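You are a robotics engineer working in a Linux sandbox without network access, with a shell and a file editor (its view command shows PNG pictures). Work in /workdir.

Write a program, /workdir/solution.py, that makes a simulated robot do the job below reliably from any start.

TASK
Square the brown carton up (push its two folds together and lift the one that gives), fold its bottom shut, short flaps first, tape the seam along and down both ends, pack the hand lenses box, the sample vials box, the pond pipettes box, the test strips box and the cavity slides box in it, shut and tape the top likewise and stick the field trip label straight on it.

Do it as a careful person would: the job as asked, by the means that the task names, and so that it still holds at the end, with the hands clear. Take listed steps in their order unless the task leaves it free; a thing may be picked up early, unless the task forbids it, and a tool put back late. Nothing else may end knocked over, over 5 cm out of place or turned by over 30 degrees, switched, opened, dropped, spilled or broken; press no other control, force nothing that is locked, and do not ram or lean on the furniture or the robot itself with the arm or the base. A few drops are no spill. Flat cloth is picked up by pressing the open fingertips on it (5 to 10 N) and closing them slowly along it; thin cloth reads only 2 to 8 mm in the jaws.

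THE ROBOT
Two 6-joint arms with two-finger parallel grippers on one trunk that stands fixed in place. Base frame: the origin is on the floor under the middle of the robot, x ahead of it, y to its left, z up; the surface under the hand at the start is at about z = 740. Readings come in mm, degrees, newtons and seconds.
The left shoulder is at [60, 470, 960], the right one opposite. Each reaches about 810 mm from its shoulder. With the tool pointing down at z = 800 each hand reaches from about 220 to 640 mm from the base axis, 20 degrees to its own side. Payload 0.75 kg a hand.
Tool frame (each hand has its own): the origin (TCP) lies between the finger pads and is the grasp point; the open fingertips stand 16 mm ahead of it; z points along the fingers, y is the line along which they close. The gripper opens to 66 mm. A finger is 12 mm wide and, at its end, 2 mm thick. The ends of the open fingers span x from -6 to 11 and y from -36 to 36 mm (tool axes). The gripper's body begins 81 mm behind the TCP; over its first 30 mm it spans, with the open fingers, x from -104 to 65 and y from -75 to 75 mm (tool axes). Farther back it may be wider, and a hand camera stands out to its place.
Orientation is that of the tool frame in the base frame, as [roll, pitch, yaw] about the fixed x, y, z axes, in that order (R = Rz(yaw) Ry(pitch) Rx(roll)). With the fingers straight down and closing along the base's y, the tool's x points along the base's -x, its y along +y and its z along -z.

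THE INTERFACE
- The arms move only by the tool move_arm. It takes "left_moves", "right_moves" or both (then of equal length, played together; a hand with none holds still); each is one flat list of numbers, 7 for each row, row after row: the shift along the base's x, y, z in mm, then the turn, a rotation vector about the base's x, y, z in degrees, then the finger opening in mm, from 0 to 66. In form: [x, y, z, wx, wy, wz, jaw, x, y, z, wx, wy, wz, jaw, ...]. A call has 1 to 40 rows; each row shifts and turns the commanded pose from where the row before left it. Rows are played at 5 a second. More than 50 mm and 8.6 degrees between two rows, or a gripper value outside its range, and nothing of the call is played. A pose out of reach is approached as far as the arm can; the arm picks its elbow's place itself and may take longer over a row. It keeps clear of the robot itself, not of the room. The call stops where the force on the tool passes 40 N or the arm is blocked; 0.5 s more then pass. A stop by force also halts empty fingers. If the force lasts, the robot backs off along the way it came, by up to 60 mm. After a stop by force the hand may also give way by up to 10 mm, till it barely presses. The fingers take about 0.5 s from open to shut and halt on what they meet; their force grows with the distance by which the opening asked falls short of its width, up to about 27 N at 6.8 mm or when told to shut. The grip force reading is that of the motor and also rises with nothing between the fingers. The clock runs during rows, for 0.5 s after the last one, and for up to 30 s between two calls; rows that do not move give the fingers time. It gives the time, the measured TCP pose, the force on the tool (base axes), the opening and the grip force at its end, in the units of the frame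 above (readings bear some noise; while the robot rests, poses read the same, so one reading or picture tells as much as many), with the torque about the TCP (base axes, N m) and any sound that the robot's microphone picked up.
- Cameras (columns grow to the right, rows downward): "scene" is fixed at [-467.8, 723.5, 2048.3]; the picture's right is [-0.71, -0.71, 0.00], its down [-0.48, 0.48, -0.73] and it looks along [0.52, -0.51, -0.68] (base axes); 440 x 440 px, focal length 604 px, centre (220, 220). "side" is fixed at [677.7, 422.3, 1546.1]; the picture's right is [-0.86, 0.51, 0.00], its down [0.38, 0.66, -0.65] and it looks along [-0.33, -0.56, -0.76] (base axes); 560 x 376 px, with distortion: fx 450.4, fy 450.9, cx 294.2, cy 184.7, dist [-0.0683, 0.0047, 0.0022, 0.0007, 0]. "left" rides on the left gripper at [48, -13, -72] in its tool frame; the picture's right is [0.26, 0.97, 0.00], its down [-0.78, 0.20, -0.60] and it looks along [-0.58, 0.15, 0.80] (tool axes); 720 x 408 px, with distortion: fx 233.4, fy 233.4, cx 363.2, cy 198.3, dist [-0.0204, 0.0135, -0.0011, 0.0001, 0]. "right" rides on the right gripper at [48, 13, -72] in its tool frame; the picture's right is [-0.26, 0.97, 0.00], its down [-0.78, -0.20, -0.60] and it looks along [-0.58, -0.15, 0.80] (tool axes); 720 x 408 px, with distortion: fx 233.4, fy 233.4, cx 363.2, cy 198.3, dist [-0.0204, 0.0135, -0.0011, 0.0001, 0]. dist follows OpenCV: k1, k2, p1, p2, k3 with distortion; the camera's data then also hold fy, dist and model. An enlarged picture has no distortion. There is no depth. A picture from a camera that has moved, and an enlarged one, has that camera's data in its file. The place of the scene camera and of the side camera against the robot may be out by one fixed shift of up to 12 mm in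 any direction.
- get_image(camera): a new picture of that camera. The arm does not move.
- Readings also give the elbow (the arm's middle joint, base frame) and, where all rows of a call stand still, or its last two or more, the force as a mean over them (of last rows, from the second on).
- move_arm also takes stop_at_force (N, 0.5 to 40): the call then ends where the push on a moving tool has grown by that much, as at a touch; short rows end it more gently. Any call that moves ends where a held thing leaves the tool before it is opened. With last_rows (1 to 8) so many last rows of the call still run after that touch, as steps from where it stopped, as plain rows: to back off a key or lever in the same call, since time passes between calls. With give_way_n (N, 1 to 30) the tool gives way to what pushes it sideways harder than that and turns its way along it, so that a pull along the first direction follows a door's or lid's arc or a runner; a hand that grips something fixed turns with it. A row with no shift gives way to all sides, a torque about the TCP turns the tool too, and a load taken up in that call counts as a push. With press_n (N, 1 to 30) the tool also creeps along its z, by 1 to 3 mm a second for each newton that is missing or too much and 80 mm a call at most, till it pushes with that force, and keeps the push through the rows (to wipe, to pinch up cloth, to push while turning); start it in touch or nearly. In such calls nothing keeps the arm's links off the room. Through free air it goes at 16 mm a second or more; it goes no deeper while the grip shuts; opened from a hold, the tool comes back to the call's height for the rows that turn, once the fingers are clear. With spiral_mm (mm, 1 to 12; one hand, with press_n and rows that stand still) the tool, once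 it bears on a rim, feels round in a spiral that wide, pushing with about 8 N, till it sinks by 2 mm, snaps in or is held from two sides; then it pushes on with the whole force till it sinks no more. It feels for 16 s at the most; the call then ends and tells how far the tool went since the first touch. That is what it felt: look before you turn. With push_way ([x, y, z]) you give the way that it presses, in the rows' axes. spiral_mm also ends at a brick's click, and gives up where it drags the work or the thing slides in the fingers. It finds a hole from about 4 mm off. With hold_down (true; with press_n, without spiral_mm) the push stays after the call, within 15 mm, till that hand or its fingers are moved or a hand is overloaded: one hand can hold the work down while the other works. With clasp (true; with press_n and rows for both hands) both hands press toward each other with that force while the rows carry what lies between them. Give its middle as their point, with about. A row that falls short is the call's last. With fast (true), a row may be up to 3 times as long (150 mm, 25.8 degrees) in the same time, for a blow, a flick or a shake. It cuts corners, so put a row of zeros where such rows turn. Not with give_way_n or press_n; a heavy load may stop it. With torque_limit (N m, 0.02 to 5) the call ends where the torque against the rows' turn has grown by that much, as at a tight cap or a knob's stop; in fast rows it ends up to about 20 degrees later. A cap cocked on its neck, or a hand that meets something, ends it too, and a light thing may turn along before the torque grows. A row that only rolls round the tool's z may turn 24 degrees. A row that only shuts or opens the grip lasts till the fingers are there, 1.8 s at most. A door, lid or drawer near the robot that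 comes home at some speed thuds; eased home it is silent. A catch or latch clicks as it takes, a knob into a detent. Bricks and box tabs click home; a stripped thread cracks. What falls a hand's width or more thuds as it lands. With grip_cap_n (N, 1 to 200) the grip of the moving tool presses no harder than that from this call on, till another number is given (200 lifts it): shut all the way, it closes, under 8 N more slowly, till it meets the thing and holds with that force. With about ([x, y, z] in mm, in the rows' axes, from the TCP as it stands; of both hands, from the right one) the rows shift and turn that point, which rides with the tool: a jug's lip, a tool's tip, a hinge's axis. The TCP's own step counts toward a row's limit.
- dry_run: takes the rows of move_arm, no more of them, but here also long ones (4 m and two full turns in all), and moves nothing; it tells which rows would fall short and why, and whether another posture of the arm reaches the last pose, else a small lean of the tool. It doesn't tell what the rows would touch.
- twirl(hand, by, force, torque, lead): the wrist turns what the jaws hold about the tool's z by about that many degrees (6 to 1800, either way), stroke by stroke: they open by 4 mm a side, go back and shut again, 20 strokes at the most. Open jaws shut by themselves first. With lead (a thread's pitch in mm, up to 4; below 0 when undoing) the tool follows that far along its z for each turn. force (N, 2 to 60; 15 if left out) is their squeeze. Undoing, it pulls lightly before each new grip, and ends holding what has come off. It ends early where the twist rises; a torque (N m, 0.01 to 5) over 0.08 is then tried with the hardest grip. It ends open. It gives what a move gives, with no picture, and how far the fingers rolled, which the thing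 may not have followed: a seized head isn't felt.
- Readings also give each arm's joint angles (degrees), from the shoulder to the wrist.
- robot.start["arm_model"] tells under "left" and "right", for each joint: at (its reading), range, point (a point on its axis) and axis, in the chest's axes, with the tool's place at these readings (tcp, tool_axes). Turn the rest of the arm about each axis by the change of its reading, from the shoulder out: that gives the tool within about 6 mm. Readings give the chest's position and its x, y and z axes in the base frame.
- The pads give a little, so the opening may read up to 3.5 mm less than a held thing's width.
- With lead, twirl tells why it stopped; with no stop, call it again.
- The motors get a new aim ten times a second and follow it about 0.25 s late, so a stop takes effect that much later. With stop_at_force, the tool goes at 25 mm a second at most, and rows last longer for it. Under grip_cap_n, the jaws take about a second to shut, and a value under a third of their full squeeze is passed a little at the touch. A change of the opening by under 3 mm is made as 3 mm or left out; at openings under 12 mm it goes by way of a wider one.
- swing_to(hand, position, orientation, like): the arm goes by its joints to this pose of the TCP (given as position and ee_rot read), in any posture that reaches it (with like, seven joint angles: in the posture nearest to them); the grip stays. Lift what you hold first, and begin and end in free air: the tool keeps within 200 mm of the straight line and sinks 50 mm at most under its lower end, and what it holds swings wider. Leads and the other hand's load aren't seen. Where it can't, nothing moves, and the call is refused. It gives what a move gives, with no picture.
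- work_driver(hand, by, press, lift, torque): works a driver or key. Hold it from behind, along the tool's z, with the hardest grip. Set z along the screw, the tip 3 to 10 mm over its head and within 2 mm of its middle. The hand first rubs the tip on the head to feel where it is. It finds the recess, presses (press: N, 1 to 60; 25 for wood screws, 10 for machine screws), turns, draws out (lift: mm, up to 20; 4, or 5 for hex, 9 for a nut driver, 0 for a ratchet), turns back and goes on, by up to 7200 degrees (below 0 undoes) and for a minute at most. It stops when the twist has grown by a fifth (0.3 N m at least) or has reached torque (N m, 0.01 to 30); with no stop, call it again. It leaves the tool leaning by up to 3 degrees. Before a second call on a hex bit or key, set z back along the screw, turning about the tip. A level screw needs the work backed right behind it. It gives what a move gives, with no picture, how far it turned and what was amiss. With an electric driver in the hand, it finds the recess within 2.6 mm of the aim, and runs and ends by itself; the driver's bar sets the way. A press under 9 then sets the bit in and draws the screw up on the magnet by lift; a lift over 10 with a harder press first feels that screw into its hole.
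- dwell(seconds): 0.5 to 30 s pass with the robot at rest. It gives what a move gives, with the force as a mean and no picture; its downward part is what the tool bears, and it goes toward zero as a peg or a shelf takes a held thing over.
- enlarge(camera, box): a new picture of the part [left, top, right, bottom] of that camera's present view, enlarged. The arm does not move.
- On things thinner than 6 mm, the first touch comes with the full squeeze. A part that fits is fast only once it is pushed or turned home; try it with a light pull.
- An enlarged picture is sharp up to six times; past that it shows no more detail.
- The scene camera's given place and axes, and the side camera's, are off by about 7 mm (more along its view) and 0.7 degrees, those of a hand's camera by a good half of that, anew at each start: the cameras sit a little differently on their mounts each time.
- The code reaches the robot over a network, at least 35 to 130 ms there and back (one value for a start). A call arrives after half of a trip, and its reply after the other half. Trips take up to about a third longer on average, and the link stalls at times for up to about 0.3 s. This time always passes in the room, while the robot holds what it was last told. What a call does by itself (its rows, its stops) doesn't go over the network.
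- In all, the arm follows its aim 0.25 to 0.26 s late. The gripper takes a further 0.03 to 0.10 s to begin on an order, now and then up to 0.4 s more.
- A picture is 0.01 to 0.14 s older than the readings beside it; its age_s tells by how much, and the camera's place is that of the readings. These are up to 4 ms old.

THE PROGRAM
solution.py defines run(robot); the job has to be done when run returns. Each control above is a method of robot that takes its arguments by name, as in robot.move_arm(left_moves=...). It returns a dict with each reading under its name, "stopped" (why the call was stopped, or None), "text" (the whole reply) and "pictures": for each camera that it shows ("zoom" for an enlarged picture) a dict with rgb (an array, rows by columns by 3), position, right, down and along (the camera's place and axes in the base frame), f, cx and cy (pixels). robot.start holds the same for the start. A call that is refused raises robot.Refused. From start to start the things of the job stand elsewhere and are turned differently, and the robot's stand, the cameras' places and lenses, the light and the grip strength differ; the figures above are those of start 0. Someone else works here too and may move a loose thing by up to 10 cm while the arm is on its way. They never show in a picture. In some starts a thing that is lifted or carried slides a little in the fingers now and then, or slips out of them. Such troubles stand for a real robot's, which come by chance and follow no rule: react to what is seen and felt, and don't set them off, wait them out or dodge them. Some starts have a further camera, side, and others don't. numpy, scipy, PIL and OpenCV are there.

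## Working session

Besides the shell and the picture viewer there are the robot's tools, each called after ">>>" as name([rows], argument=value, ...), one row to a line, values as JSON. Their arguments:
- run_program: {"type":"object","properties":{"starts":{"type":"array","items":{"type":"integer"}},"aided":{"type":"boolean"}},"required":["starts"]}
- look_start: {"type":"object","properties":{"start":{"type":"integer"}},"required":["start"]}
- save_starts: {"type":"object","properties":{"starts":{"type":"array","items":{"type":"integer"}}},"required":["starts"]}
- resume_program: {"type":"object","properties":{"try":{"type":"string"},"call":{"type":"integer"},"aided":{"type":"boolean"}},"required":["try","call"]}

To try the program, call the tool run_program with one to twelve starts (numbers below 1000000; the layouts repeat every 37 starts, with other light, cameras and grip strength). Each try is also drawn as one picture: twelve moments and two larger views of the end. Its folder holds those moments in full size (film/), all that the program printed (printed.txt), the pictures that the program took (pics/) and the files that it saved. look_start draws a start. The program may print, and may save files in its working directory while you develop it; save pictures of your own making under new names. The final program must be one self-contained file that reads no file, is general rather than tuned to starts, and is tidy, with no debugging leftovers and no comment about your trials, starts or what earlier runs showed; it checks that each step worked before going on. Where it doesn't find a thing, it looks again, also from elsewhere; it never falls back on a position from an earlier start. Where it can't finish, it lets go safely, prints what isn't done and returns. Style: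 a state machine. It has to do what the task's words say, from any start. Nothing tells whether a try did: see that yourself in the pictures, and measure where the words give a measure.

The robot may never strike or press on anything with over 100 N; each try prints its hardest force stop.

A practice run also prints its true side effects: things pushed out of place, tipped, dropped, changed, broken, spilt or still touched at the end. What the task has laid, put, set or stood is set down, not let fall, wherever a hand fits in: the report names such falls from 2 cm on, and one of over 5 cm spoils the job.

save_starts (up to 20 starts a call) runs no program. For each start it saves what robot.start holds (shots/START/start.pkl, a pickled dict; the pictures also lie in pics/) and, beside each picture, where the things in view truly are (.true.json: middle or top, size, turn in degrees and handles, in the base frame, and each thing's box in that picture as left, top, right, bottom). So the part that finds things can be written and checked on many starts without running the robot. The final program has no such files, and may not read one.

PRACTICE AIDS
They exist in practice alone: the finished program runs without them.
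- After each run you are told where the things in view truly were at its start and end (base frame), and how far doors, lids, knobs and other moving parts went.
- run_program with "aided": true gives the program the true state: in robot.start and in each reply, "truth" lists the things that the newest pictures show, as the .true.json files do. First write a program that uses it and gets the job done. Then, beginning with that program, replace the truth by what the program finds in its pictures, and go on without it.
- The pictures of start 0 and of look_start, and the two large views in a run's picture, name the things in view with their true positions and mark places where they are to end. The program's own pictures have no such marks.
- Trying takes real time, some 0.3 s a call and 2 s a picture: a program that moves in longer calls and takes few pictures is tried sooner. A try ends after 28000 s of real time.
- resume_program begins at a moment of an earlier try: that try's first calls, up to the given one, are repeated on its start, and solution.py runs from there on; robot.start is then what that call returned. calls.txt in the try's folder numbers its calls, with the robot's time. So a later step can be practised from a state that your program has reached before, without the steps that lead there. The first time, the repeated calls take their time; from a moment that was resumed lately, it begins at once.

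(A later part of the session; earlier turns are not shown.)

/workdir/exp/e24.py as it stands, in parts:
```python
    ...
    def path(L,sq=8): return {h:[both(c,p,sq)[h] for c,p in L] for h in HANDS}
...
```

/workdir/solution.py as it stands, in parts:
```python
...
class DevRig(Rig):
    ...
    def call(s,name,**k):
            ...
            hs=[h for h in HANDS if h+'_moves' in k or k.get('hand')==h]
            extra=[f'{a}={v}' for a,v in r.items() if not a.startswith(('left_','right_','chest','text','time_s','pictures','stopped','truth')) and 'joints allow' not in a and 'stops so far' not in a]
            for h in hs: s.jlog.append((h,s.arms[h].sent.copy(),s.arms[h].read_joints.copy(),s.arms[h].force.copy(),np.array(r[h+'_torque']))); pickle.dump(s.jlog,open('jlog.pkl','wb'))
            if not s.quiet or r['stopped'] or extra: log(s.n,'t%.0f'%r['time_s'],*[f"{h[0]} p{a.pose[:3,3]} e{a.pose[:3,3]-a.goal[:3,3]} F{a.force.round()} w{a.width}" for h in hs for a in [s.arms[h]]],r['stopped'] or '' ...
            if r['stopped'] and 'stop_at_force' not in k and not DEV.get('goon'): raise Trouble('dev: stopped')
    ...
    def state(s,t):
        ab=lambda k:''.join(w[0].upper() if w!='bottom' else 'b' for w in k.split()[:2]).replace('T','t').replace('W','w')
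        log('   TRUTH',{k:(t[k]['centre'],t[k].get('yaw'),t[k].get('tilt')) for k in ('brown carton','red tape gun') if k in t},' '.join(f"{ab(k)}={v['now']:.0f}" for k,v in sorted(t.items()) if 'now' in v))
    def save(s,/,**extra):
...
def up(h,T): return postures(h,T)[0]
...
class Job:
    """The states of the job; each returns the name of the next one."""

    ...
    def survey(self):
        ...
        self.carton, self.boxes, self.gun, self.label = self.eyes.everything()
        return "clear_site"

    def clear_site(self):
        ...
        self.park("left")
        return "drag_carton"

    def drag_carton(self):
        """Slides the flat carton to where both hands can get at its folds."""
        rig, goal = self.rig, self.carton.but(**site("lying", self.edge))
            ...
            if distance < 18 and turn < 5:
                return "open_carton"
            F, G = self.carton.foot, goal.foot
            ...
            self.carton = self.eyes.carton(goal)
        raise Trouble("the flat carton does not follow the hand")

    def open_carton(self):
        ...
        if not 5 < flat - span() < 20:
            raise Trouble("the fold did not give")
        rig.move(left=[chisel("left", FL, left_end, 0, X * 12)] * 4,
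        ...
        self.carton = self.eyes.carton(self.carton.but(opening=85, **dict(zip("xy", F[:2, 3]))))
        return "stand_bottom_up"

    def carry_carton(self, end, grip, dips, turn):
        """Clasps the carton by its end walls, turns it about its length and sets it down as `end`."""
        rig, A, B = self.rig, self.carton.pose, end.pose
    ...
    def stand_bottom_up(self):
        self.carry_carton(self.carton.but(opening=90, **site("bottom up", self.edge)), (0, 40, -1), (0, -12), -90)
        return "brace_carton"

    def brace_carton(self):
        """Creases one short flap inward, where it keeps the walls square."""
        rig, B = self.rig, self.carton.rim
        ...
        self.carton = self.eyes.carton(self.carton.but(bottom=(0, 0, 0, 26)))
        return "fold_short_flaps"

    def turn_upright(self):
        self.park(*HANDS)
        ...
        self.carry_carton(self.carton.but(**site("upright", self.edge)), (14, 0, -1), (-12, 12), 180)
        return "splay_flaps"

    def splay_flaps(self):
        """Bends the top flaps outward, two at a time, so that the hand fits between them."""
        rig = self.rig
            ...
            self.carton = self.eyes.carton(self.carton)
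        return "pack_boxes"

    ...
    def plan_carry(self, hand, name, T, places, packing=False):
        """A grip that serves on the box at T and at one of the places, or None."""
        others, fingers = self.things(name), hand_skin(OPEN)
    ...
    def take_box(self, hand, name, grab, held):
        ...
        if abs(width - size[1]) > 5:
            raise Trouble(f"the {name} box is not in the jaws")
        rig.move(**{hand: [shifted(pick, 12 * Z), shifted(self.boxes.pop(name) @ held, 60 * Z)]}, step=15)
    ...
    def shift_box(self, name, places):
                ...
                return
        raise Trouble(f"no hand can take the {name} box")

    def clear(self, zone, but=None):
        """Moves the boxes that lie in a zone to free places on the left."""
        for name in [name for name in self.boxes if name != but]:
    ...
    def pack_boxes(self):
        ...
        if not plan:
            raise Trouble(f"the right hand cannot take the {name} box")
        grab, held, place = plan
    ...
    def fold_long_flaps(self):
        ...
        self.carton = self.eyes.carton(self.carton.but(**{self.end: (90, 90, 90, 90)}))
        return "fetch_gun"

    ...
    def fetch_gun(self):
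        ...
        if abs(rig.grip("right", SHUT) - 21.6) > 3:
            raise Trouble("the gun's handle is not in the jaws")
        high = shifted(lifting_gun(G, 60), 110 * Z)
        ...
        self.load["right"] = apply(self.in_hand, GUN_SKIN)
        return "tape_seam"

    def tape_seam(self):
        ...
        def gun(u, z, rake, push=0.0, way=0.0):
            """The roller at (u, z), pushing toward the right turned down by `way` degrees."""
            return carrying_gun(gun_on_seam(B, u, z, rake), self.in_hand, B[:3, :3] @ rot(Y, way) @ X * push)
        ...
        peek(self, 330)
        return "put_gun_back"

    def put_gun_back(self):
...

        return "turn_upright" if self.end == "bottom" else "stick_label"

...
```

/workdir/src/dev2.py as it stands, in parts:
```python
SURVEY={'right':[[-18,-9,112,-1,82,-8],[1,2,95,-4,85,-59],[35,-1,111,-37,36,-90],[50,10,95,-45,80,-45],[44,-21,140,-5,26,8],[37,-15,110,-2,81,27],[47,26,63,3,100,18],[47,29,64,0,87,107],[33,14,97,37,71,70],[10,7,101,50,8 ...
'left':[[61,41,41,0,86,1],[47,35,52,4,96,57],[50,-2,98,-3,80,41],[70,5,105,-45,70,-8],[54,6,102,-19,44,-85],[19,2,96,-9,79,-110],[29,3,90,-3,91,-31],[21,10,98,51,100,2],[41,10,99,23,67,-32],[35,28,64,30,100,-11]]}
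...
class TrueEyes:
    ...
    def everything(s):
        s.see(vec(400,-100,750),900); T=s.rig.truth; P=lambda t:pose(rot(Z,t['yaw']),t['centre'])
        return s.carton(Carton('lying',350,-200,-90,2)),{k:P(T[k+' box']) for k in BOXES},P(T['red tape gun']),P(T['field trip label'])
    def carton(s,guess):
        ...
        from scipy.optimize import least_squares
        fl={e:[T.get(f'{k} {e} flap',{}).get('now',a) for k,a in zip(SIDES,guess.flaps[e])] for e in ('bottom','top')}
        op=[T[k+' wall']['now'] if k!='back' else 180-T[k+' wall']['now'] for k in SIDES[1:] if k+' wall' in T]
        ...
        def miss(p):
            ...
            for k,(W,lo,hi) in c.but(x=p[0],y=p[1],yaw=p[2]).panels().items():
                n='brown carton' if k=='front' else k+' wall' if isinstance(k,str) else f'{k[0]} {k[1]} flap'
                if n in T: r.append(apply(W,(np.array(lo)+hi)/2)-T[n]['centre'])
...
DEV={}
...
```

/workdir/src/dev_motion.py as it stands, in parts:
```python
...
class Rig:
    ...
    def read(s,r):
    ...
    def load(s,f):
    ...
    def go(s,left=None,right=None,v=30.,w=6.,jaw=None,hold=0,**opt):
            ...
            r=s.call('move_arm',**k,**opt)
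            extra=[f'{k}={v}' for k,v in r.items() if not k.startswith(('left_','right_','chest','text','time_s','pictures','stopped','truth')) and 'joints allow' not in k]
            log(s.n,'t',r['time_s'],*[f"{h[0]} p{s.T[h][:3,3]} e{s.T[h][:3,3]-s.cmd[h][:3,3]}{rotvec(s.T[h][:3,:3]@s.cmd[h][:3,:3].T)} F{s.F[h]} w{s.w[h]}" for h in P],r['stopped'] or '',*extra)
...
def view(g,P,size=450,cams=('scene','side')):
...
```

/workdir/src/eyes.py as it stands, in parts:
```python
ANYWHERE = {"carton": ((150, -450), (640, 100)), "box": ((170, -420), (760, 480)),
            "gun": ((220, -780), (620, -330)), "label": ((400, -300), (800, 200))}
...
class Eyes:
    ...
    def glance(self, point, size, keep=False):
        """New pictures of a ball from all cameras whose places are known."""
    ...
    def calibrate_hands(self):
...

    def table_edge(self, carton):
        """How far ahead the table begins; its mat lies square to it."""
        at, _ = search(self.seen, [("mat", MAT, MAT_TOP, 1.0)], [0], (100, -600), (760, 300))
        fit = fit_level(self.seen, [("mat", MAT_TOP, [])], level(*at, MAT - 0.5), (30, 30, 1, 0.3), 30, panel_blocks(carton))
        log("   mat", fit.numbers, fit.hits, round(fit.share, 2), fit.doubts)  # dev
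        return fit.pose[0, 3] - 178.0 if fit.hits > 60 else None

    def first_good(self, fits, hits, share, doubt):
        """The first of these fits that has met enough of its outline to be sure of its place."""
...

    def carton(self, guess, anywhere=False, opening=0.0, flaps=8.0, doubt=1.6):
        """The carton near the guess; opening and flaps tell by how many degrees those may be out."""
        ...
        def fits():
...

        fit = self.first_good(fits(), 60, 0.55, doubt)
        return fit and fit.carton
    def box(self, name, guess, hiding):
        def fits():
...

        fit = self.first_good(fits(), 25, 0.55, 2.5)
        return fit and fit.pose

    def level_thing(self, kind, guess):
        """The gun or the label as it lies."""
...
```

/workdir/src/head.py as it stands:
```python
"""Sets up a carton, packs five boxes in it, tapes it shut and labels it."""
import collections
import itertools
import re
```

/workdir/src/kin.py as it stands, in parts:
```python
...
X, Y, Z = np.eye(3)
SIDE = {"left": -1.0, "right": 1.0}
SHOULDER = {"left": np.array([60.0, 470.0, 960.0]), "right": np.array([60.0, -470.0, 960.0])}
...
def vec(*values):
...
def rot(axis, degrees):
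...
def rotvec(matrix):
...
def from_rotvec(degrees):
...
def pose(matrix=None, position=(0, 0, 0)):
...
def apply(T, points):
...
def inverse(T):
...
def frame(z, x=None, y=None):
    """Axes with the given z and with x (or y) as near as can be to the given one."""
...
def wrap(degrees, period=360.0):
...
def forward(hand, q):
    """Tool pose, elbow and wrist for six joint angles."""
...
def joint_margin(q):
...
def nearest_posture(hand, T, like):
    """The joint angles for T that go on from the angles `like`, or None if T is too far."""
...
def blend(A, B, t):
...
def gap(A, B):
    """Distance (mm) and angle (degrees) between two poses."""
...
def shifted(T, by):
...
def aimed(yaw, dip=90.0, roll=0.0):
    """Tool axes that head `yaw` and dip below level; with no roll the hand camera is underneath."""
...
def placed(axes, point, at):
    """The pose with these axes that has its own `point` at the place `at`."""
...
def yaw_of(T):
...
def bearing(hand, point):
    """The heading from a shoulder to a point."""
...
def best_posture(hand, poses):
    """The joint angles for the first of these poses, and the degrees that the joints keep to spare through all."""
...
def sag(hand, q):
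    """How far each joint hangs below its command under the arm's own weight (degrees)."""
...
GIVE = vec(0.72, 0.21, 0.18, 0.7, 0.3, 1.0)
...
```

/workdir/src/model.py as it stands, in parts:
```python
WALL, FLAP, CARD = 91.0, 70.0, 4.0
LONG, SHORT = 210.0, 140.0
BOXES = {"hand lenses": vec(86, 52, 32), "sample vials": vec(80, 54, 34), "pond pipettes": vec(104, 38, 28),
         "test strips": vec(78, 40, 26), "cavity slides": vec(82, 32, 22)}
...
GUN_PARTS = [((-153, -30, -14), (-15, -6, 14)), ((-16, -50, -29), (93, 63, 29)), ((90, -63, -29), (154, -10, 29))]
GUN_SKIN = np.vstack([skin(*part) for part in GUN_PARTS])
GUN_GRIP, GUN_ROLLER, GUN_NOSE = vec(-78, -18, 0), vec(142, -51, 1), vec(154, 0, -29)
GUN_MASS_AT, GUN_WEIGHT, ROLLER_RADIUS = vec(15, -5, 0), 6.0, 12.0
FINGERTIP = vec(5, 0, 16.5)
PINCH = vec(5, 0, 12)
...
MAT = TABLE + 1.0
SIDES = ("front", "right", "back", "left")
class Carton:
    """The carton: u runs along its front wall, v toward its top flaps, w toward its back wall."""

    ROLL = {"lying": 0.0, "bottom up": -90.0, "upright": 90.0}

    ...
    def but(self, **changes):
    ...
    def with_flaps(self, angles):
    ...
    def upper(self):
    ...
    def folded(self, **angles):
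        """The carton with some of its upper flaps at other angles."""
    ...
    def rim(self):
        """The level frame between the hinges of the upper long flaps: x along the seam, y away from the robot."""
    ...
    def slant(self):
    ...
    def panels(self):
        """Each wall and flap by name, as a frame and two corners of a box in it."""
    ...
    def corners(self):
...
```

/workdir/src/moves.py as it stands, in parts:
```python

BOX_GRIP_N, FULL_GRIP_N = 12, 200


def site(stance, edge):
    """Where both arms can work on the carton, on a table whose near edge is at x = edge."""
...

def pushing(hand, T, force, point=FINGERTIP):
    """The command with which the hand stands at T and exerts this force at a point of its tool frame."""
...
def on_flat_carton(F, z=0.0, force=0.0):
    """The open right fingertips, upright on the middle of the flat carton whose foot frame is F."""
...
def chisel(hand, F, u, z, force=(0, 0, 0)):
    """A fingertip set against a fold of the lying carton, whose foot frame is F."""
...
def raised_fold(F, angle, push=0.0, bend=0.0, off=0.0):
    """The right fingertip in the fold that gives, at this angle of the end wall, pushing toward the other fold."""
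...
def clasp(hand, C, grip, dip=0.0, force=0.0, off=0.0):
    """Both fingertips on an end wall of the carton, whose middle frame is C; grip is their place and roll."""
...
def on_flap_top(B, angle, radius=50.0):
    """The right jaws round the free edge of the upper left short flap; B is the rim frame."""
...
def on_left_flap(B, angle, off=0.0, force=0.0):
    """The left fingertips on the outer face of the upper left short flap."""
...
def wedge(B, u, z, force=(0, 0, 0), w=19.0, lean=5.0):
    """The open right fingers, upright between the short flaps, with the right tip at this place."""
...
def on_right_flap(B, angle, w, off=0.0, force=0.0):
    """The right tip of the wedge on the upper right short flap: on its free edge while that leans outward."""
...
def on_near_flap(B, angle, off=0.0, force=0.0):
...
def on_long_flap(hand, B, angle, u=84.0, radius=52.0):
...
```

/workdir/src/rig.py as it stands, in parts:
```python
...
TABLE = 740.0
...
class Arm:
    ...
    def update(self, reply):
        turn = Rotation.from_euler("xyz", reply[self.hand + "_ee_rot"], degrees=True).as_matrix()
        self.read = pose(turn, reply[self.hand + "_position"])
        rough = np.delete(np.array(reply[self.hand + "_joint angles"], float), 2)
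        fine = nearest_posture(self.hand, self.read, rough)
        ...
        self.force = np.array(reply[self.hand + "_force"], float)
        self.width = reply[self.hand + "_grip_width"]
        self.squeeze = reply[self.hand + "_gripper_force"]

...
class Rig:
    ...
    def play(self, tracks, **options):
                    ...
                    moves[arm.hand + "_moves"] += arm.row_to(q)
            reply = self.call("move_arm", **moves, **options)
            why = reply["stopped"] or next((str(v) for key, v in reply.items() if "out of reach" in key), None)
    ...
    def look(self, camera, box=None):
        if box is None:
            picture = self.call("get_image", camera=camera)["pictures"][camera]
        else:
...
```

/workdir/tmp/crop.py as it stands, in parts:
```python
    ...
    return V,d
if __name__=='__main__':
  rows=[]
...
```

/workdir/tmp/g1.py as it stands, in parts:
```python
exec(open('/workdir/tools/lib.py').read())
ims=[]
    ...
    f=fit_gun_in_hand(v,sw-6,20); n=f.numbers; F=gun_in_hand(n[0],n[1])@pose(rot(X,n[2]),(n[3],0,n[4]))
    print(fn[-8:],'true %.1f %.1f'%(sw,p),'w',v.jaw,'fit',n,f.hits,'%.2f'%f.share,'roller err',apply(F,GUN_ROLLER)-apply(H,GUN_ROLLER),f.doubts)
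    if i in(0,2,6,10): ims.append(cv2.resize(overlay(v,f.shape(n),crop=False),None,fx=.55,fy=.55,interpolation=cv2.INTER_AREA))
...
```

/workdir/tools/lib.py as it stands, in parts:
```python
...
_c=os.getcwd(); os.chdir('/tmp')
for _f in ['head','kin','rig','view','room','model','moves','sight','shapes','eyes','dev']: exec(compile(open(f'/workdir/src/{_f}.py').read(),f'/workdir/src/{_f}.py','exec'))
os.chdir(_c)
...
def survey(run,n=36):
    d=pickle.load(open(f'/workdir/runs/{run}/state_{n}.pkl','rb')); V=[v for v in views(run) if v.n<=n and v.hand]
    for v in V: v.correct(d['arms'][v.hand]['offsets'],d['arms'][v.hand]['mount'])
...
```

```bash
cd /workdir && printf '\nimport cv2\n' >> src/head.py && python3 - <<'E'
s=open('src/eyes.py').read()
s=s.replace('''        fit = self.first_good(fits(), 25, 0.55, 2.5)
        return fit and fit.pose
''','''        fit = self.first_good(fits(), 25, 0.55, 2.5)
        turned = fit and guess is not None and fit.pose[:3, 0] @ guess[:3, 0] < 0
        return fit and fit.pose @ pose(rot(Z, 180 * turned))
''')
s=s.replace('''    def table_edge(self, carton):
        """How far ahead the table begins; its mat lies square to it."""
''','''    def mat(self, carton):
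''').replace("return fit.pose[0, 3] - 178.0 if fit.hits > 60 else None","return fit.pose if fit.hits > 60 and fit.doubts[0] < 3 else None")
s=s.replace("flaps=8.0, doubt=1.6):","flaps=8.0, doubt=1.2):").replace("self.first_good(fits(), 60, 0.55, doubt)","self.first_good(fits(), 40, 0.55, doubt)")
open('src/eyes.py','w').write(s)
s=open('src/room.py').read()
s+='''SURVEY = {"left": [(61, 41, 41, 0, 86, 1), (47, 35, 52, 4, 96, 57), (50, -2, 98, -3, 80, 41), (70, 5, 105, -45, 70, -8),
                   (54, 6, 102, -19, 44, -85), (19, 2, 96, -9, 79, -110), (29, 3, 90, -3, 91, -31), (21, 10, 98, 51, 100, 2),
                   (41, 10, 99, 23, 67, -32), (35, 28, 64, 30, 100, -11)],
          "right": [(-18, -9, 112, -1, 82, -8), (1, 2, 95, -4, 85, -59), (35, -1, 111, -37, 36, -90), (50, 10, 95, -45, 80, -45),
                    (44, -21, 140, -5, 26, 8), (37, -15, 110, -2, 81, 27), (47, 26, 63, 3, 100, 18), (47, 29, 64, 0, 87, 107),
                    (33, 14, 97, 37, 71, 70), (10, 7, 101, 50, 81, 85)]}
'''
open('src/room.py','w').write(s)
E
cat > src/worker.py <<'E'


OTHER = dict(zip(HANDS, HANDS[::-1]))
FEEDER = (-62, -27, -80), (62, 96, 1)


class Worker:
    """Knows where the things are, looks for them, and moves the arms among them."""

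    def __init__(self, rig, eyes):
        self.rig, self.eyes = rig, eyes
        self.carton, self.boxes, self.gun, self.label, self.edge = None, {}, None, None, None
        self.load, self.busy = {}, set()

    def box_blocks(self, *left_out):
        return [block(T, -BOXES[name] / 2, BOXES[name] / 2) for name, T in self.boxes.items() if name not in left_out]

    def things(self, *left_out):
        """The fixed and the loose things as obstacles."""
        blocks = FIXTURES + self.box_blocks(*left_out)
        if self.carton and "carton" not in left_out:
            blocks += self.carton.blocks()
        if self.gun is not None and "gun" not in left_out:
            blocks += [block(self.gun, *part) for part in GUN_PARTS]
        if self.label is not None:
            blocks.append(block(self.label, *FEEDER))
            if "label" not in left_out:
                blocks += moved(LABEL_WHOLE, self.label)
        return blocks

    def go(self, hand, joints, jaw=None, without=()):
        arm, other = self.rig.arms[hand], self.rig.arms[OTHER[hand]]
        blocks = self.things(*without) + arm_blocks(other.hand, other.joints, other.width)
        on_tool = np.vstack([hand_skin(max(arm.width, jaw or 0)), self.load.get(hand, np.zeros((0, 3)))])
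        way = find_way(hand, arm.goal_joints, joints, on_tool, blocks)
        arm.jaw = arm.jaw if jaw is None else float(jaw)
        self.rig.sweep({hand: way})

    def begin(self, hand, poses, jaw=None, without=()):
        """Brings a hand through free air to the first of these poses, in a posture that serves for all of them."""
        joints, spare = best_posture(hand, poses)
        if spare < -2:
            raise Trouble(f"the {hand} arm cannot reach {poses[0][:3, 3].round()}")
        self.go(hand, joints, jaw, without)

    def park(self, *hands):
        for hand in hands:
            if np.abs(self.rig.arms[hand].goal_joints - PARKED[hand]).max() > 3:
                self.go(hand, PARKED[hand])

    def find(self, name, finder, point, size, fresh=True):
        """What a finder makes of pictures from here or, failing that, from elsewhere."""
        if fresh:
            self.eyes.glance(point, size)
        found = finder()
        nearer = sorted(set(HANDS) - self.busy, key=lambda hand: np.linalg.norm(point - SHOULDER[hand]))
        places = [point] + [vec(420, y, TABLE) for y in (-150, 200, -500)]
        outlooks = [(hand, T, at) for at in places for pair in zip(*(lookouts(hand, at) for hand in nearer))
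                    for hand, T in zip(nearer, pair)]
        for hand, T, at in outlooks:
            if found is not None:
                break
            joints, spare = best_posture(hand, [T])
            other = self.rig.arms[OTHER[hand]]
            blocks = self.things() + arm_blocks(other.hand, other.joints, other.width)
            if spare > 3 and clearance(arm_skin(hand, joints, hand_skin(OPEN)), blocks) > 40:
                log("   lookout", name, hand)  # dev
                self.go(hand, joints, OPEN)
                self.eyes.glance(at, size + 300, keep=True)
                found = finder()
        if found is None:
            raise Trouble(f"the {name} is not to be seen")
        return found

    def find_carton(self, guess, **doubts):
        self.carton = guess
        self.carton = self.find("carton", lambda: self.eyes.carton(guess, **doubts), guess.pose[:3, 3], 480)

    def measure_carton(self, guess=None, **doubts):
        """Measures the carton as well as can be while the hands stay where they are; gives its rim frame."""
        guess = guess or self.carton
        self.eyes.glance(guess.pose[:3, 3], 480)
        self.carton = self.eyes.carton(guess, doubt=5.0, **doubts) or guess
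        return self.carton.rim

    def confirm_carton(self, **doubts):
        """Looks again before the hands touch the carton; gives its rim frame."""
        distance, turn = gap(self.carton.rim, self.measure_carton(**doubts))
        if distance > 14 or turn > 6:
            raise Trouble("the carton is not where it was")
        return self.carton.rim

    def find_box(self, name, fresh=True):
        guess = self.boxes.get(name)
        hiding = self.carton.blocks() + self.box_blocks(name)
        point = vec(400, 150, TABLE) if guess is None else guess[:3, 3]
        self.boxes[name] = self.find(name + " box", lambda: self.eyes.box(name, guess, hiding), point, 260, fresh)

    def find_level(self, kind, guess, fresh=True):
        point = np.append(np.mean(ANYWHERE[kind], axis=0), TABLE) if guess is None else guess[:3, 3]
        return self.find(kind, lambda: self.eyes.level_thing(kind, guess), point, {"gun": 400, "label": 200}[kind], fresh)

    def draw_back(self, hand):
        """Opens a hand a little and takes it away from the work, back along its fingers and up."""
        arm = self.rig.arms[hand]
        if arm.jaw < 10 and arm.width > 1:
            self.rig.grip(hand, min(arm.width + 14, OPEN), grip_cap_n=FULL_GRIP_N)
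        for shift in (10 * Z - 50 * arm.goal[:3, 2], 70 * Z):
            if clearance(apply(arm.goal, hand_skin(arm.width)), self.things()) < 40:
                with contextlib.suppress(Trouble):
                    self.rig.move(**{hand: shifted(arm.goal, shift)}, step=15)
        arm.restart()
E
sed -i 's/^import itertools/import contextlib\nimport itertools/' src/head.py
cat > src/job.py <<'E'


STEPS = ("square the carton up", "fold the bottom shut", "tape the bottom", *(f"pack the {name} box" for name in BOXES),
         "fold the top shut", "tape the top", "stick the label on")
MOST_TRIES = 4


class Job(Worker):
    """The states of the job; each returns the name of the next one."""

    def __init__(self, rig, eyes):
        super().__init__(rig, eyes)
        self.done, self.tries = set(), collections.Counter()
        self.stances, self.carried, self.packed = ["lying"], {}, {}
        self.hang, self.label_plan = None, None

    def run(self, state="survey"):
        while state:
            mark(self, state)  # dev
            try:
                state = getattr(self, state)()
            except Trouble as trouble:
                print(f"{state}: {trouble}")
                failed(self, state, trouble)  # dev
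                self.tries[state] += 1
                state = "take_stock" if self.tries[state] < MOST_TRIES else "give_up" if state != "give_up" else None
        undone = [step for step in STEPS if step not in self.done]
        print("Not done: " + ", ".join(undone) if undone else "The job is done.")

    # After a step that has not worked

    def let_go(self):
        """Puts back what the hands hold and takes them away from the work."""
        for hand in HANDS[::-1]:
            if hand in self.carried:
                self.return_box(hand)
            elif hand == "right" and self.hang is not None:
                self.return_gun()
            elif not (self.label_plan and self.label_plan[0] == hand):
                self.draw_back(hand)
            self.busy.discard(hand)
        self.park(*HANDS)

    def give_up(self):
        self.tries["give_up"] += MOST_TRIES - 2
        self.let_go()

    def take_stock(self):
        """Looks how things stand and picks the state to go on with."""
        self.let_go()
        if self.edge is None:
            return "survey"
        guesses = [self.carton.but(stance=stance) for stance in self.stances]

        def any_stance():
            return next(filter(None, (self.eyes.carton(guess, opening=25.0, flaps=25.0) for guess in guesses)), None)

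        self.carton = self.find("carton", any_stance, self.carton.pose[:3, 3], 560)
        self.stances, flaps, end = [self.carton.stance], self.carton.upper, self.carton.end
        for name in list(self.boxes):
            self.find_box(name)
        if self.carton.stance == "lying":
            return "clear_site"
        distance, turn = gap(self.carton.pose, self.carton.but(**self.site(self.carton.stance)).pose)
        if distance > 35 or turn > 12:
            return "bring_back"
        if f"tape the {end}" in self.done:
            return "turn_upright" if end == "bottom" else "stick_label" if self.label_plan else "fetch_label"
        if end == "top" and self.boxes:
            return "splay_flaps"
        if min(flaps["near"], flaps["far"]) > 80:
            return "hold_flaps"
        if flaps["near"] > 30 and min(flaps["left"], flaps["right"]) > 72:
            return "fold_near_flap"
        return "brace_carton" if end == "bottom" else "fold_short_flaps"

    def bring_back(self):
        self.clear(self.work_zone())
        grip = (14 if self.carton.end == "top" else 0, 0, -1)
        dip = 12 if self.carton.end == "top" else -12
        self.carry_carton(self.carton.but(**self.site(self.carton.stance)), grip, (dip, dip), 0)
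        return "take_stock"

    # The flat carton

    def survey(self):
        rig, eyes = self.rig, self.eyes
        eyes.seen = []
        for postures in zip(*SURVEY.values()):
            rig.sweep({hand: [vec(*joints)] for hand, joints in zip(SURVEY, postures)}, hold=1)
            eyes.seen += [eyes.look(hand) for hand in HANDS]
        eyes.calibrate_hands()
        self.park(*HANDS)
        middle, flat = vec(400, -150, TABLE), Carton("lying", 0, 0, -90, 2.0)
        self.carton = self.find("carton", lambda: eyes.carton(flat, anywhere=True), middle, 600, fresh=False)
        for name in BOXES:
            self.find_box(name, fresh=False)
        self.gun, self.label = self.find_level("gun", None, fresh=False), self.find_level("label", None, fresh=False)
        mat = self.find("mat", lambda: eyes.mat(self.carton), middle, 600, fresh=False)
        self.edge = mat[0, 3] - 178
        card = panel_blocks(self.carton)
        parts = [("card", card, []), ("mat", moved(MAT_TOP, mat), card), ("white", moved(LABEL_WHITE, self.label), []),
                 ("red", moved(GUN_HANDLE + GUN_HUB, self.gun), moved(GUN_ROLL, self.gun))]
        parts += [(name, *(moved(blocks, T) for blocks in box_looks(name))) for name, T in self.boxes.items()]
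        boxes = np.mean([T[:3, 3] for T in self.boxes.values()], axis=0)
        eyes.calibrate_fixed(parts, [self.carton.pose[:3, 3], self.gun[:3, 3], boxes])
        return "clear_site"

    def site(self, stance):
        """Where both arms can work on the carton."""
        x = max(352.0 if stance == "upright" else 322.0, self.edge + 90)
        if stance == "lying":
            feeder = apply(self.label, [(-62, -27, 0), (62, -27, 0)])[:, 0].min()
            return dict(stance=stance, yaw=-90.0, x=min(x + 25, feeder - 130), y=-195.0)
        return dict(stance=stance, yaw=-90.0, x=x, y=-158.0 if stance == "upright" else -162 - 0.2 * (x - 322))

    def clear_site(self):
        self.clear(self.work_zone(150))
        self.park("left")
        return "stand_bottom_up" if self.carton.opening > 65 else "drag_carton"

    def drag_carton(self):
        """Slides the flat carton to where both hands can get at its folds."""
        rig, goal = self.rig, self.carton.but(**self.site("lying"))
        for _ in range(4):
            distance, turn = gap(self.carton.pose, goal.pose)
            if distance < 18 and turn < 5:
                return "open_carton"
            F, G = self.carton.foot, goal.foot
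            swings = max(0, int(np.ceil((5 * turn - distance) / 100)))
            way = [on_flat_carton(shifted(blend(F, G, t), 25 * Y * np.sin(2 * np.pi * swings * t)), force=8)
                   for t in np.linspace(0, 1, 4 * max(swings, 1) + 1)]
            self.begin("right", [on_flat_carton(F, 70 + self.carton.slant[2])] + way, OPEN)
            self.confirm_carton()
            rig.move(right=[on_flat_carton(F, 10), way[0]], step=12, hold=1)
            rig.move(right=way[1:], step=10, turn=3, hold=1)
            rig.move(right=[on_flat_carton(G), on_flat_carton(G, 90)])
            self.find_carton(goal)
        raise Trouble("the flat carton does not follow the hand")

    def open_carton(self):
        """Pushes the two folds together, lifts the one that gives and bends it past square."""
        rig, F = self.rig, self.carton.foot
        left_end, right_end = -LONG / 2, LONG / 2 + SHORT
        tips = {"left": FINGERTIP, "right": FINGERTIP - Y * OPEN / 2}

        def tip(hand):
            return apply(rig.arms[hand].pose, tips[hand])

        self.begin("left", [chisel("left", F, left_end - 14, z) for z in (45, 0)], SHUT)
        self.begin("right", [chisel("right", F, right_end + 14, 45)] + [raised_fold(F, a) for a in (0, 45, 90, 135)], OPEN)
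        self.confirm_carton()
        F = self.carton.foot
        rig.move(left=chisel("left", F, left_end - 14, 8), right=chisel("right", F, right_end + 14, 8), step=15)
        rig.move(left=chisel("left", F, left_end - 14, 0, -6 * Z), right=chisel("right", F, right_end + 14, 0, -6 * Z),
                 step=4, hold=1)
        heights = ((1.5, 4.5), (2.5, 6.0), (0.5, 3.0), (1.5, 4.5))[self.tries["open_carton"] % 4]
        FL, FR = (shifted(F, Z * (tip(hand)[2] - MAT + height)) for hand, height in zip(HANDS, heights))
        rig.move(left=[chisel("left", FL, left_end - 12, 3), chisel("left", FL, left_end - 6, 0)],
                 right=[raised_fold(FR, 1, off=12), raised_fold(FR, 0, off=6)], step=4, hold=1)
        rig.settle(*HANDS, within=0.6)
        rig.move(left=chisel("left", FL, left_end + 1, 0, X * 6), right=raised_fold(FR, 0, 6, off=-1), step=3, hold=1)
        flat = np.linalg.norm(tip("left") - tip("right"))
        rig.move(right=raised_fold(FR, 8, 8, off=-1), step=5)
        rig.move(left=chisel("left", FL, left_end, 0, X * 20), right=raised_fold(FR, 12, 20), step=4, hold=1)
        rig.move(right=[raised_fold(FR, a, 20) for a in (20, 28)], step=8, hold=1)
        log("   span", flat, flat - np.linalg.norm(tip("left") - tip("right")), FL[2, 3] - MAT, FR[2, 3] - MAT)  # dev
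        if not 5 < flat - np.linalg.norm(tip("left") - tip("right")) < 20:
            rig.move(left=chisel("left", FL, left_end - 10, 3), right=raised_fold(FR, 15, off=10), step=6)
            raise Trouble("the fold did not give")
        rig.move(left=[chisel("left", FL, left_end, 0, X * 12)] * 4,
                 right=[raised_fold(FR, a, 14) for a in (40, 55, 70, 84)], step=12)
        rig.move(right=raised_fold(FR, 86, 18, 5), step=6)
        self.carton = self.carton.but(opening=85.0, x=F[0, 3], y=F[1, 3])
        rig.move(left=[chisel("left", FL, left_end - 20, 5), chisel("left", FL, left_end - 120, 130)])
        rig.move(right=[raised_fold(FR, a, push, 6) for a, push in ((95, 18), (105, 16), (120, 12), (134, 10))], step=12)
        rig.move(right=[raised_fold(FR, a, off=off) for a, off in ((125, 0), (110, 0), (95, 0), (85, 8), (75, 70))], step=16)
        self.find_carton(self.carton, opening=15.0)
        if self.carton.opening < 65:
            raise Trouble("the carton has sprung back")
        return "stand_bottom_up"

    def carry_carton(self, end, grip, dips, turn):
        """Clasps the carton by its end walls, turns it about its length and sets it down as `end`."""
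        rig, B = self.rig, end.pose

        def stops():
            A, back = self.carton.pose, B @ pose(rot(X, -turn))
            way = [(A, dips[0]), (shifted(A, 12 * Z), dips[0])]
            for t in np.linspace(0, 1, 2 + abs(turn) // 22):
                C = blend(A, back, t) @ pose(rot(X, turn * t))
                lowest = apply(C @ inverse(A), self.carton.corners())[:, 2].min()
                way.append((shifted(C, Z * (MAT + (48 if turn else 14) - lowest)), dips[0] + (dips[1] - dips[0]) * t))
            return way + [(shifted(B, 14 * Z), dips[1])]

        def both(*way, **how):
            return {hand: [clasp(hand, C, grip, dip, **how) for C, dip in way] for hand in HANDS}

        for hand in HANDS:
            near = clasp(hand, shifted(self.carton.pose, 25 * Z), grip, dips[0], off=50)
            self.begin(hand, [near] + both(*stops())[hand], OPEN - 10 - abs(grip[1]) * 0.4)
        self.confirm_carton(opening=4.0)
        way, self.stances = stops(), [end.stance, self.carton.stance]
        rig.move(**both(way[0], off=12), hold=1)
        rig.move(**both(way[0], force=12), step=4, hold=1)
        rig.move(**both(*way[1:], force=12), step=16)
        rig.move(**both((shifted(B, Z), dips[1]), force=12), step=4, hold=1)
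        rig.move(**both((shifted(B, Z), dips[1]), off=10), step=5)
        rig.move(**both((shifted(B, 25 * Z), dips[1]), off=55))
        self.find_carton(end, opening=4.0)
        self.stances = [end.stance]

    def stand_bottom_up(self):
        self.carry_carton(self.carton.but(opening=90.0, **self.site("bottom up")), (0, 40, -1), (0, -12), -90)
        self.done.add("square the carton up")
        return "brace_carton"

    def brace_carton(self):
        """Creases one short flap inward, where it keeps the walls square."""
        rig, B, start = self.rig, self.carton.rim, self.carton.upper["left"]
        if start > 15:
            return "fold_short_flaps"
        self.begin("right", [on_flap_top(B, start, 120)] + [on_flap_top(B, a) for a in (start, 55)], OPEN)
        B = self.confirm_carton(opening=4.0)
        rig.move(right=on_flap_top(B, start), step=16, hold=1)
        if rig.grip("right", SHUT, grip_cap_n=FULL_GRIP_N) < 1:
            raise Trouble("the short flap is not in the jaws")
        goal = self.carton.but(**self.site("bottom up"))
        G = goal.rim @ pose(None, -X * LONG / 2) @ pose(rot(Z, -6)) @ pose(None, X * LONG / 2)
        rig.move(right=[on_flap_top(blend(B, G, a / 55), a) for a in (10, 20, 30, 40, 48, 55, 55)], step=12, hold=1)
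        rig.move(right=[on_flap_top(G, a) for a in (45, 35, 26)], step=12, hold=1)
        rig.grip("right", 24)
        rig.move(right=on_flap_top(G, 26, 120))
        self.find_carton(goal.folded(left=26), opening=4.0)
        return "fold_short_flaps"

    def turn_upright(self):
        self.park(*HANDS)
        self.clear(self.work_zone())
        self.carry_carton(self.carton.but(**self.site("upright")), (14, 0, -1), (-12, 12), 180)
        return "splay_flaps"

    def splay_flaps(self):
        """Bends the top flaps outward, two at a time, so that the hand fits between them."""
        rig = self.rig
        for sides, farthest in ((("left", "right"), (56, 70)), (("near", "far"), (80, 92))):
            if max(self.carton.upper[side] for side in sides) < -18:
                continue

            def both(angles, lift=0.0, force=0.0):
                return {hand: [in_flap(self.carton.rim, side, min(a, most), force * (a > 0), lift) for a in angles]
                        for hand, side, most in zip(HANDS, sides, farthest)}

            arc = np.linspace(-28, max(farthest), 11)
            for hand in HANDS:
                self.begin(hand, both([-28], 60)[hand] + both(arc)[hand], SHUT)
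            self.confirm_carton()
            rig.move(**both(arc, force=3), step=12, hold=2)
            rig.move(**both([60, 45, 30]), step=15)
            rig.move(**both([20], 70))
            self.find_carton(self.carton.folded(**{side: -0.6 * (most - 12) for side, most in zip(sides, farthest)}), flaps=15.0)
        if max(self.carton.upper.values()) > -12:
            raise Trouble("a top flap still stands in the way")
        return "pack_boxes"

    # The boxes

    def work_zone(self, beyond=63):
        x = self.site("bottom up")["x"]
        return block(HERE, (x - 90, -420, TABLE - 20), (x + beyond, 135, TABLE + 60))

    def plan_carry(self, hand, name, T, places, packing=False):
        """A grip that serves on the box at T and at one of the places, or None."""
        others, fingers = self.things(name), hand_skin(OPEN)

        def free(tool, room):
            return (best_posture(hand, [shifted(tool, 60 * Z), tool])[1] > 3
                    and all(clearance(apply(shifted(tool, z * Z), fingers), others) > room for z in (0, 20, 40, 60)))

        for grab, held in box_grips(BOXES[name], packing):
            if free(T @ grab, 3):
                for place in places:
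                    if (place @ held)[0, 0] < 0 if packing else free(place @ held, 6):
                        return grab, held, place
        return None

    def holds_box(self, hand, name):
        return abs(self.rig.arms[hand].width - BOXES[name][1] + 1) < 5

    def take_box(self, hand, name, grab, held):
        rig, size, before = self.rig, BOXES[name], self.boxes[name]
        self.begin(hand, [shifted(before @ grab, 60 * Z), before @ grab], OPEN)
        self.busy.add(hand)
        self.find_box(name)
        distance, turn = gap(before, self.boxes[name])
        if distance > 14 or turn > 10:
            raise Trouble(f"the {name} box is not where it was")
        pick = self.boxes[name] @ grab
        rig.move(**{hand: shifted(pick, 22 * Z)}, step=20)
        rig.settle(hand, tries=1, within=2.0)
        rig.move(**{hand: pick}, step=10, hold=1)
        log("   pick", name, rig.arms[hand].pose[:3, 3] - pick[:3, 3])  # dev
        if rig.arms[hand].pose[2, 3] > pick[2, 3] + 7:
            raise Trouble(f"the fingers have landed on the {name} box")
        rig.grip(hand, SHUT, rows=6, grip_cap_n=BOX_GRIP_N)
        if not self.holds_box(hand, name):
            raise Trouble(f"the {name} box is not in the jaws")
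        self.carried[hand], self.load[hand] = (name, held), apply(inverse(held), skin(-size / 2, size / 2))
        rig.move(**{hand: [shifted(pick, 12 * Z), shifted(self.boxes[name] @ held, 60 * Z)]}, step=15)

    def set_box(self, hand, place, over=60.0):
        """Sets the carried box down at a place, coming from so high over it."""
        rig, (name, held) = self.rig, self.carried[hand]
        self.begin(hand, [shifted(place @ held, over * Z), place @ held], without=[name])
        if not self.holds_box(hand, name):
            raise Trouble(f"the {name} box has left the jaws")
        seen = self.eyes.box_in_hand(hand, name, held)
        if seen is not None and np.any(np.array(gap(seen, held)) > (4, 6)):
            held = seen
            self.carried[hand] = name, held
        put = place @ held
        rig.move(**{hand: [shifted(put, over * Z), shifted(put, 40 * Z)]}, step=20, hold=1)
        rig.settle(hand, tries=1, within=1.5)
        rig.move(**{hand: put}, step=8, hold=1)
        log("   put", name, rig.arms[hand].pose[:3, 3] - put[:3, 3])  # dev
        if rig.arms[hand].pose[2, 3] > put[2, 3] + 9:
            raise Trouble(f"something is in the way of the {name} box")
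        rig.grip(hand, min(BOXES[name][1] + 8, OPEN), grip_cap_n=FULL_GRIP_N)
        self.boxes[name] = place
        del self.carried[hand], self.load[hand]
        rig.move(**{hand: [shifted(put, 25 * Z), shifted(put, over * Z)]}, step=20)
        self.busy.discard(hand)

    def return_box(self, hand):
        """Puts the carried box back where it was taken, if it is still in the jaws."""
        arm, (name, _) = self.rig.arms[hand], self.carried[hand]
        self.rig.move(**{hand: shifted(arm.goal, Z * np.clip(TABLE + 170 - arm.goal[2, 3], 10, 130))}, step=15)
        arm.restart()
        if self.holds_box(hand, name):
            self.set_box(hand, self.boxes[name])
        else:
            del self.carried[hand], self.load[hand]

    def shift_box(self, name, places):
        for hand in HANDS:
            plan = self.plan_carry(hand, name, self.boxes[name], places)
            if plan:
                grab, held, place = plan
                self.park(OTHER[hand])
                self.take_box(hand, name, grab, held)
                self.set_box(hand, place)
                self.find_box(name)
                return
        raise Trouble(f"no hand can take the {name} box")

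    def clear(self, zone, but=None):
        """Moves the boxes that lie in a zone to free places on the left."""
        for name in [name for name in self.boxes if name != but]:
            size = BOXES[name]
            if clearance(apply(self.boxes[name], skin(-size / 2, size / 2)), [zone]) < 0:
                spots = [vec(x, y, TABLE + size[2] / 2) for y in range(190, 431, 40) for x in np.arange(self.edge + 65, 541, 40)]
                places = [pose(rot(Z, bearing("left", at)), at) for at in spots]
                points, others = skin(-size / 2 + (0, 0, size[2]), size / 2), self.things(name)[1:]
                self.shift_box(name, [T for T in places if clearance(apply(T, points), others) > 35])

    def pack_boxes(self):
        """Packs one box; the left hand first brings it to where the right one can take it upright."""
        name = next((name for name in BOXES if name in self.boxes), None)
        if name is None:
            self.park(*HANDS)
            return "fold_short_flaps"

        def plan(T):
            places = [packed(self.carton.rim, name) @ pose(rot(Z, turn)) for turn in (0, 180)]
            return self.plan_carry("right", name, T, places, packing=True)

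        if not plan(self.boxes[name]):
            relay = vec(max(self.edge + 42, 270), 70, TABLE + BOXES[name][2] / 2)
            self.clear(block(pose(None, relay), (-58, -70, -30), (58, 70, 30)), but=name)
            spots = [pose(rot(Z, yaw), relay + (x, y, 0)) for x, y in ((0, 0), (0, -8), (0, 10), (-10, 0)) for yaw in (85, 110, 60)]
            self.shift_box(name, [T @ pose(rot(Z, turn)) for T in spots if plan(T) for turn in (0, 180)])
        if not plan(self.boxes[name]):
            raise Trouble(f"the right hand cannot take the {name} box")
        grab, held, place = plan(self.boxes[name])
        self.park("left")
        self.take_box("right", name, grab, held)
        place = inverse(self.carton.rim) @ place
        self.set_box("right", self.confirm_carton() @ place, 125.0)
        self.packed[name] = self.boxes.pop(name)
        self.done.add(f"pack the {name} box")
        self.measure_carton()
        peek(self)  # dev
        return "pack_boxes"

    # Shutting the upper end

    def fold_short_flaps(self):
        """Folds both short flaps in, and leaves the right fingers standing between their edges to hold them."""
        rig, flaps = self.rig, self.carton.upper
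        left, right = flaps["left"], flaps["right"]
        w, shares = np.interp(flaps["far"], [-45, 0], [33, 19]), np.linspace(0, 1, 10)

        def arcs(B):
            return ([on_left_flap(B, a, force=np.interp(a - left, [0, 20], [0, 5])) for a in left + shares * (93 - left)],
                    [on_right_flap(B, a, w, force=np.interp(a - right, [0, 20], [0, 4.5])) for a in right + shares * (93 - right)])

        B = self.carton.rim
        lefts, rights = arcs(B)
        self.begin("left", [on_left_flap(B, left, 45)] + lefts, 30.0)
        self.begin("right", [shifted(on_right_flap(B, right, w, 14), 50 * Z)] + rights + [wedge(B, OPEN / 2, -36, w=w)], OPEN)
        B = self.confirm_carton()
        lefts, rights = arcs(B)
        rig.move(left=on_left_flap(B, left, 6), right=on_right_flap(B, right, w, 6), step=15, hold=1)
        rig.settle(*HANDS)
        rig.move(left=lefts, right=rights, step=9, hold=1)
        self.carton = self.carton.folded(left=63, right=63)
        B = self.measure_carton(self.carton.folded(left=100, right=100))
        rig.move(right=[wedge(B, u, z, -5 * Z, w) for u, z in ((42, -16), (31, -24), (31, -35))], step=5, hold=1)
        depth = apply(inverse(B) @ rig.right.pose, FINGERTIP)[2]
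        log("   tip", apply(inverse(B) @ rig.right.pose, FINGERTIP))  # dev
        if depth > -22:
            raise Trouble("the short flaps do not go down")
        B = self.measure_carton()
        rig.move(right=wedge(B, OPEN / 2, -31, -4 * Z, w), step=4, hold=1)
        rig.move(left=[on_left_flap(B, 85, 10), shifted(on_left_flap(B, 60, 50), 40 * Z)], step=15)
        self.measure_carton()
        self.busy.add("right")
        return "fold_near_flap"

    def pinch_long_flap(self, hand, angle):
        B = self.carton.rim
        self.begin(hand, [on_long_flap(hand, B, angle, 150, 65)] + [on_long_flap(hand, B, a) for a in (angle, 30, 78)], 44.0)
        self.rig.move(**{hand: [on_long_flap(hand, B, angle, 125), on_long_flap(hand, B, angle)]}, step=20, hold=1)
        self.rig.settle(hand, tries=1, within=1.5)
        width = self.rig.grip(hand, SHUT, grip_cap_n=FULL_GRIP_N)
        log("   pinch", hand, width)  # dev
        if width < 1:
            raise Trouble("the long flap is not in the jaws")

    def fold_near_flap(self):
        """Folds the near long flap over the short ones: by its edge while the carton is light, else by a push."""
        rig, B, near = self.rig, self.carton.rim, self.carton.upper["near"]
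        w, wedged = np.interp(self.carton.upper["far"], [-45, 0], [36, 24]), "right" in self.busy
        if self.carton.end == "bottom":
            self.pinch_long_flap("left", near)
            arc = [on_long_flap("left", B, a) for a in np.linspace(near, 78, 8)[1:]]
        else:
            arc = [on_near_flap(B, a, force=np.interp(a - near, [0, 20], [0, 4.5])) for a in np.linspace(near, 90, 11)]
            self.begin("left", [shifted(on_near_flap(B, near, 22), 60 * Z)] + arc, SHUT)
            rig.move(left=on_near_flap(B, near, 14), step=20)
        if wedged:
            rig.move(right=wedge(B, OPEN / 2, -29, -4 * Z, w, 12), step=4, turn=2)
        rig.move(left=arc, step=8, hold=1)
        self.carton = self.carton.folded(near=78, left=88, right=88)
        peek(self)  # dev
        if wedged:
            rig.move(right=wedge(B, OPEN / 2, -20, w=w), jaw={"right": 54}, step=3)
            rig.move(right=wedge(B, OPEN / 2, 100, w=w))
        self.busy.clear()
        self.measure_carton(flaps=25.0)
        if min(self.carton.upper[side] for side in ("left", "right")) < 72 or self.carton.upper["near"] < 50:
            raise Trouble("the near flap does not lie over the short ones")
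        return "fold_far_flap"

    def fold_far_flap(self):
        rig, B, far = self.rig, self.carton.rim, self.carton.upper["far"]
        self.pinch_long_flap("right", far)
        rig.move(right=[on_long_flap("right", B, a) for a in np.linspace(far, 78, 11)[1:]], step=10, hold=1)
        if self.carton.end == "bottom":
            rig.move(left=[on_long_flap("left", B, a) for a in (68, 58, 48)], step=10)
            rig.grip("left", 24)
            rig.move(left=[on_long_flap("left", B, 48, 130), shifted(on_long_flap("left", B, 48, 150), 40 * Z)], step=20)
        else:
            rig.move(left=shifted(rig.left.pose, 70 * Z), step=15)
        self.carton = self.carton.folded(near=45, far=45)
        self.begin("left", [holding_down(B, 12, z) for z in (75, 0)], SHUT)
        rig.move(left=holding_down(B, 12, 12, -4 * Z), step=10)
        rig.grip("right", 10)
        rig.move(right=on_long_flap("right", B, 78, 150), step=10)
        rig.move(left=holding_down(B, 12, 0, -12 * Z), right=shifted(on_long_flap("right", B, 78, 170), 90 * Z), step=20, hold=1)
        return "check_flaps"

    def hold_flaps(self):
        B = self.carton.rim
        self.begin("left", [holding_down(B, 12, z) for z in (75, 0)], SHUT)
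        self.rig.move(left=[holding_down(B, 12, 15), holding_down(B, 12, 0, -12 * Z)], step=10, hold=1)
        return "check_flaps"

    def check_flaps(self):
        self.busy.add("left")
        B = self.measure_carton(self.carton.with_flaps((90, 90, 90, 90)), flaps=25.0)
        proud = self.rig.left.pose[2, 3] - holding_down(B, 12)[2, 3]
        log("   proud", proud)  # dev
        if proud > 8 or min(self.carton.upper.values()) < 70:
            raise Trouble("the flaps do not lie flat")
        self.carton = self.carton.with_flaps((90, 90, 90, 90))
        self.done.add(f"fold the {self.carton.end} shut")
        return "fetch_gun"

    # The tape

    @property
    def hold(self):
        """The gun's pose in the right tool frame, but for its play between the pads."""
        return gun_in_hand(*(self.hang * (1, 0, 1, 1, 1)))

    def watch_gun(self, unsure=False):
        if abs(self.rig.right.width - 22) > 4:
            raise Trouble("the gun has left the jaws")
        hang = self.eyes.gun_in_hand(self.hang, unsure)
        if hang is not None:
            self.hang, self.load["right"] = hang, apply(gun_in_hand(*hang), GUN_SKIN)
        elif unsure:
            raise Trouble("the gun does not show in the jaws")

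    def fetch_gun(self):
        """Lifts the gun about its nose and lets it swing in the jaws till it hangs nearly along the fingers."""
        rig, before = self.rig, self.gun
        self.begin("right", [shifted(lifting_gun(before, 0), 110 * Z)] + [lifting_gun(before, a) for a in (0, 60)], 45.0)
        self.gun = G = self.find_level("gun", before)
        low, high = lifting_gun(G, 0), shifted(lifting_gun(G, 60), 110 * Z)
        self.begin("right", [shifted(low, 110 * Z), low, high], 45.0)
        rig.move(right=[shifted(low, 40 * Z), shifted(low, 2 * Z)], step=20, hold=1)
        if abs(rig.grip("right", SHUT, grip_cap_n=FULL_GRIP_N) - 22) > 3:
            raise Trouble("the gun's handle is not in the jaws")
        self.hang = np.zeros(5)
        rig.move(right=[lifting_gun(G, a) for a in (10, 20, 30, 40, 50, 60)] + [high], step=20)

        def tilted(angle):
            return placed(rot(G[:3, 1], -angle) @ high[:3, :3], PINCH, apply(high, PINCH) - 60 * G[:3, 0])

        for tilt in (32, 38, 44, 50):
            rig.move(right=tilted(tilt), turn=3, hold=3)
            self.watch_gun(unsure=True)
            if self.hang[0] > 11:
                break
        rig.move(right=tilted(self.hang[0]), turn=3)
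        return "tape_seam"

    def tape_seam(self):
        """Rolls the tape up the left wall, along the seam and down the right wall, and cuts it there."""
        rig, B = self.rig, self.carton.rim
        end, top = LONG / 2 + CARD + ROLLER_RADIUS, CARD / 2 + ROLLER_RADIUS

        def gun(u, z, rake, push=0.0, way=0.0):
            """The roller at (u, z), pushing toward the right turned down by `way` degrees."""
            return carrying_gun(gun_on_seam(B, u, z, rake), self.hold, B[:3, :3] @ rot(Y, way) @ X * push)

        def roll(*stops, step=8):
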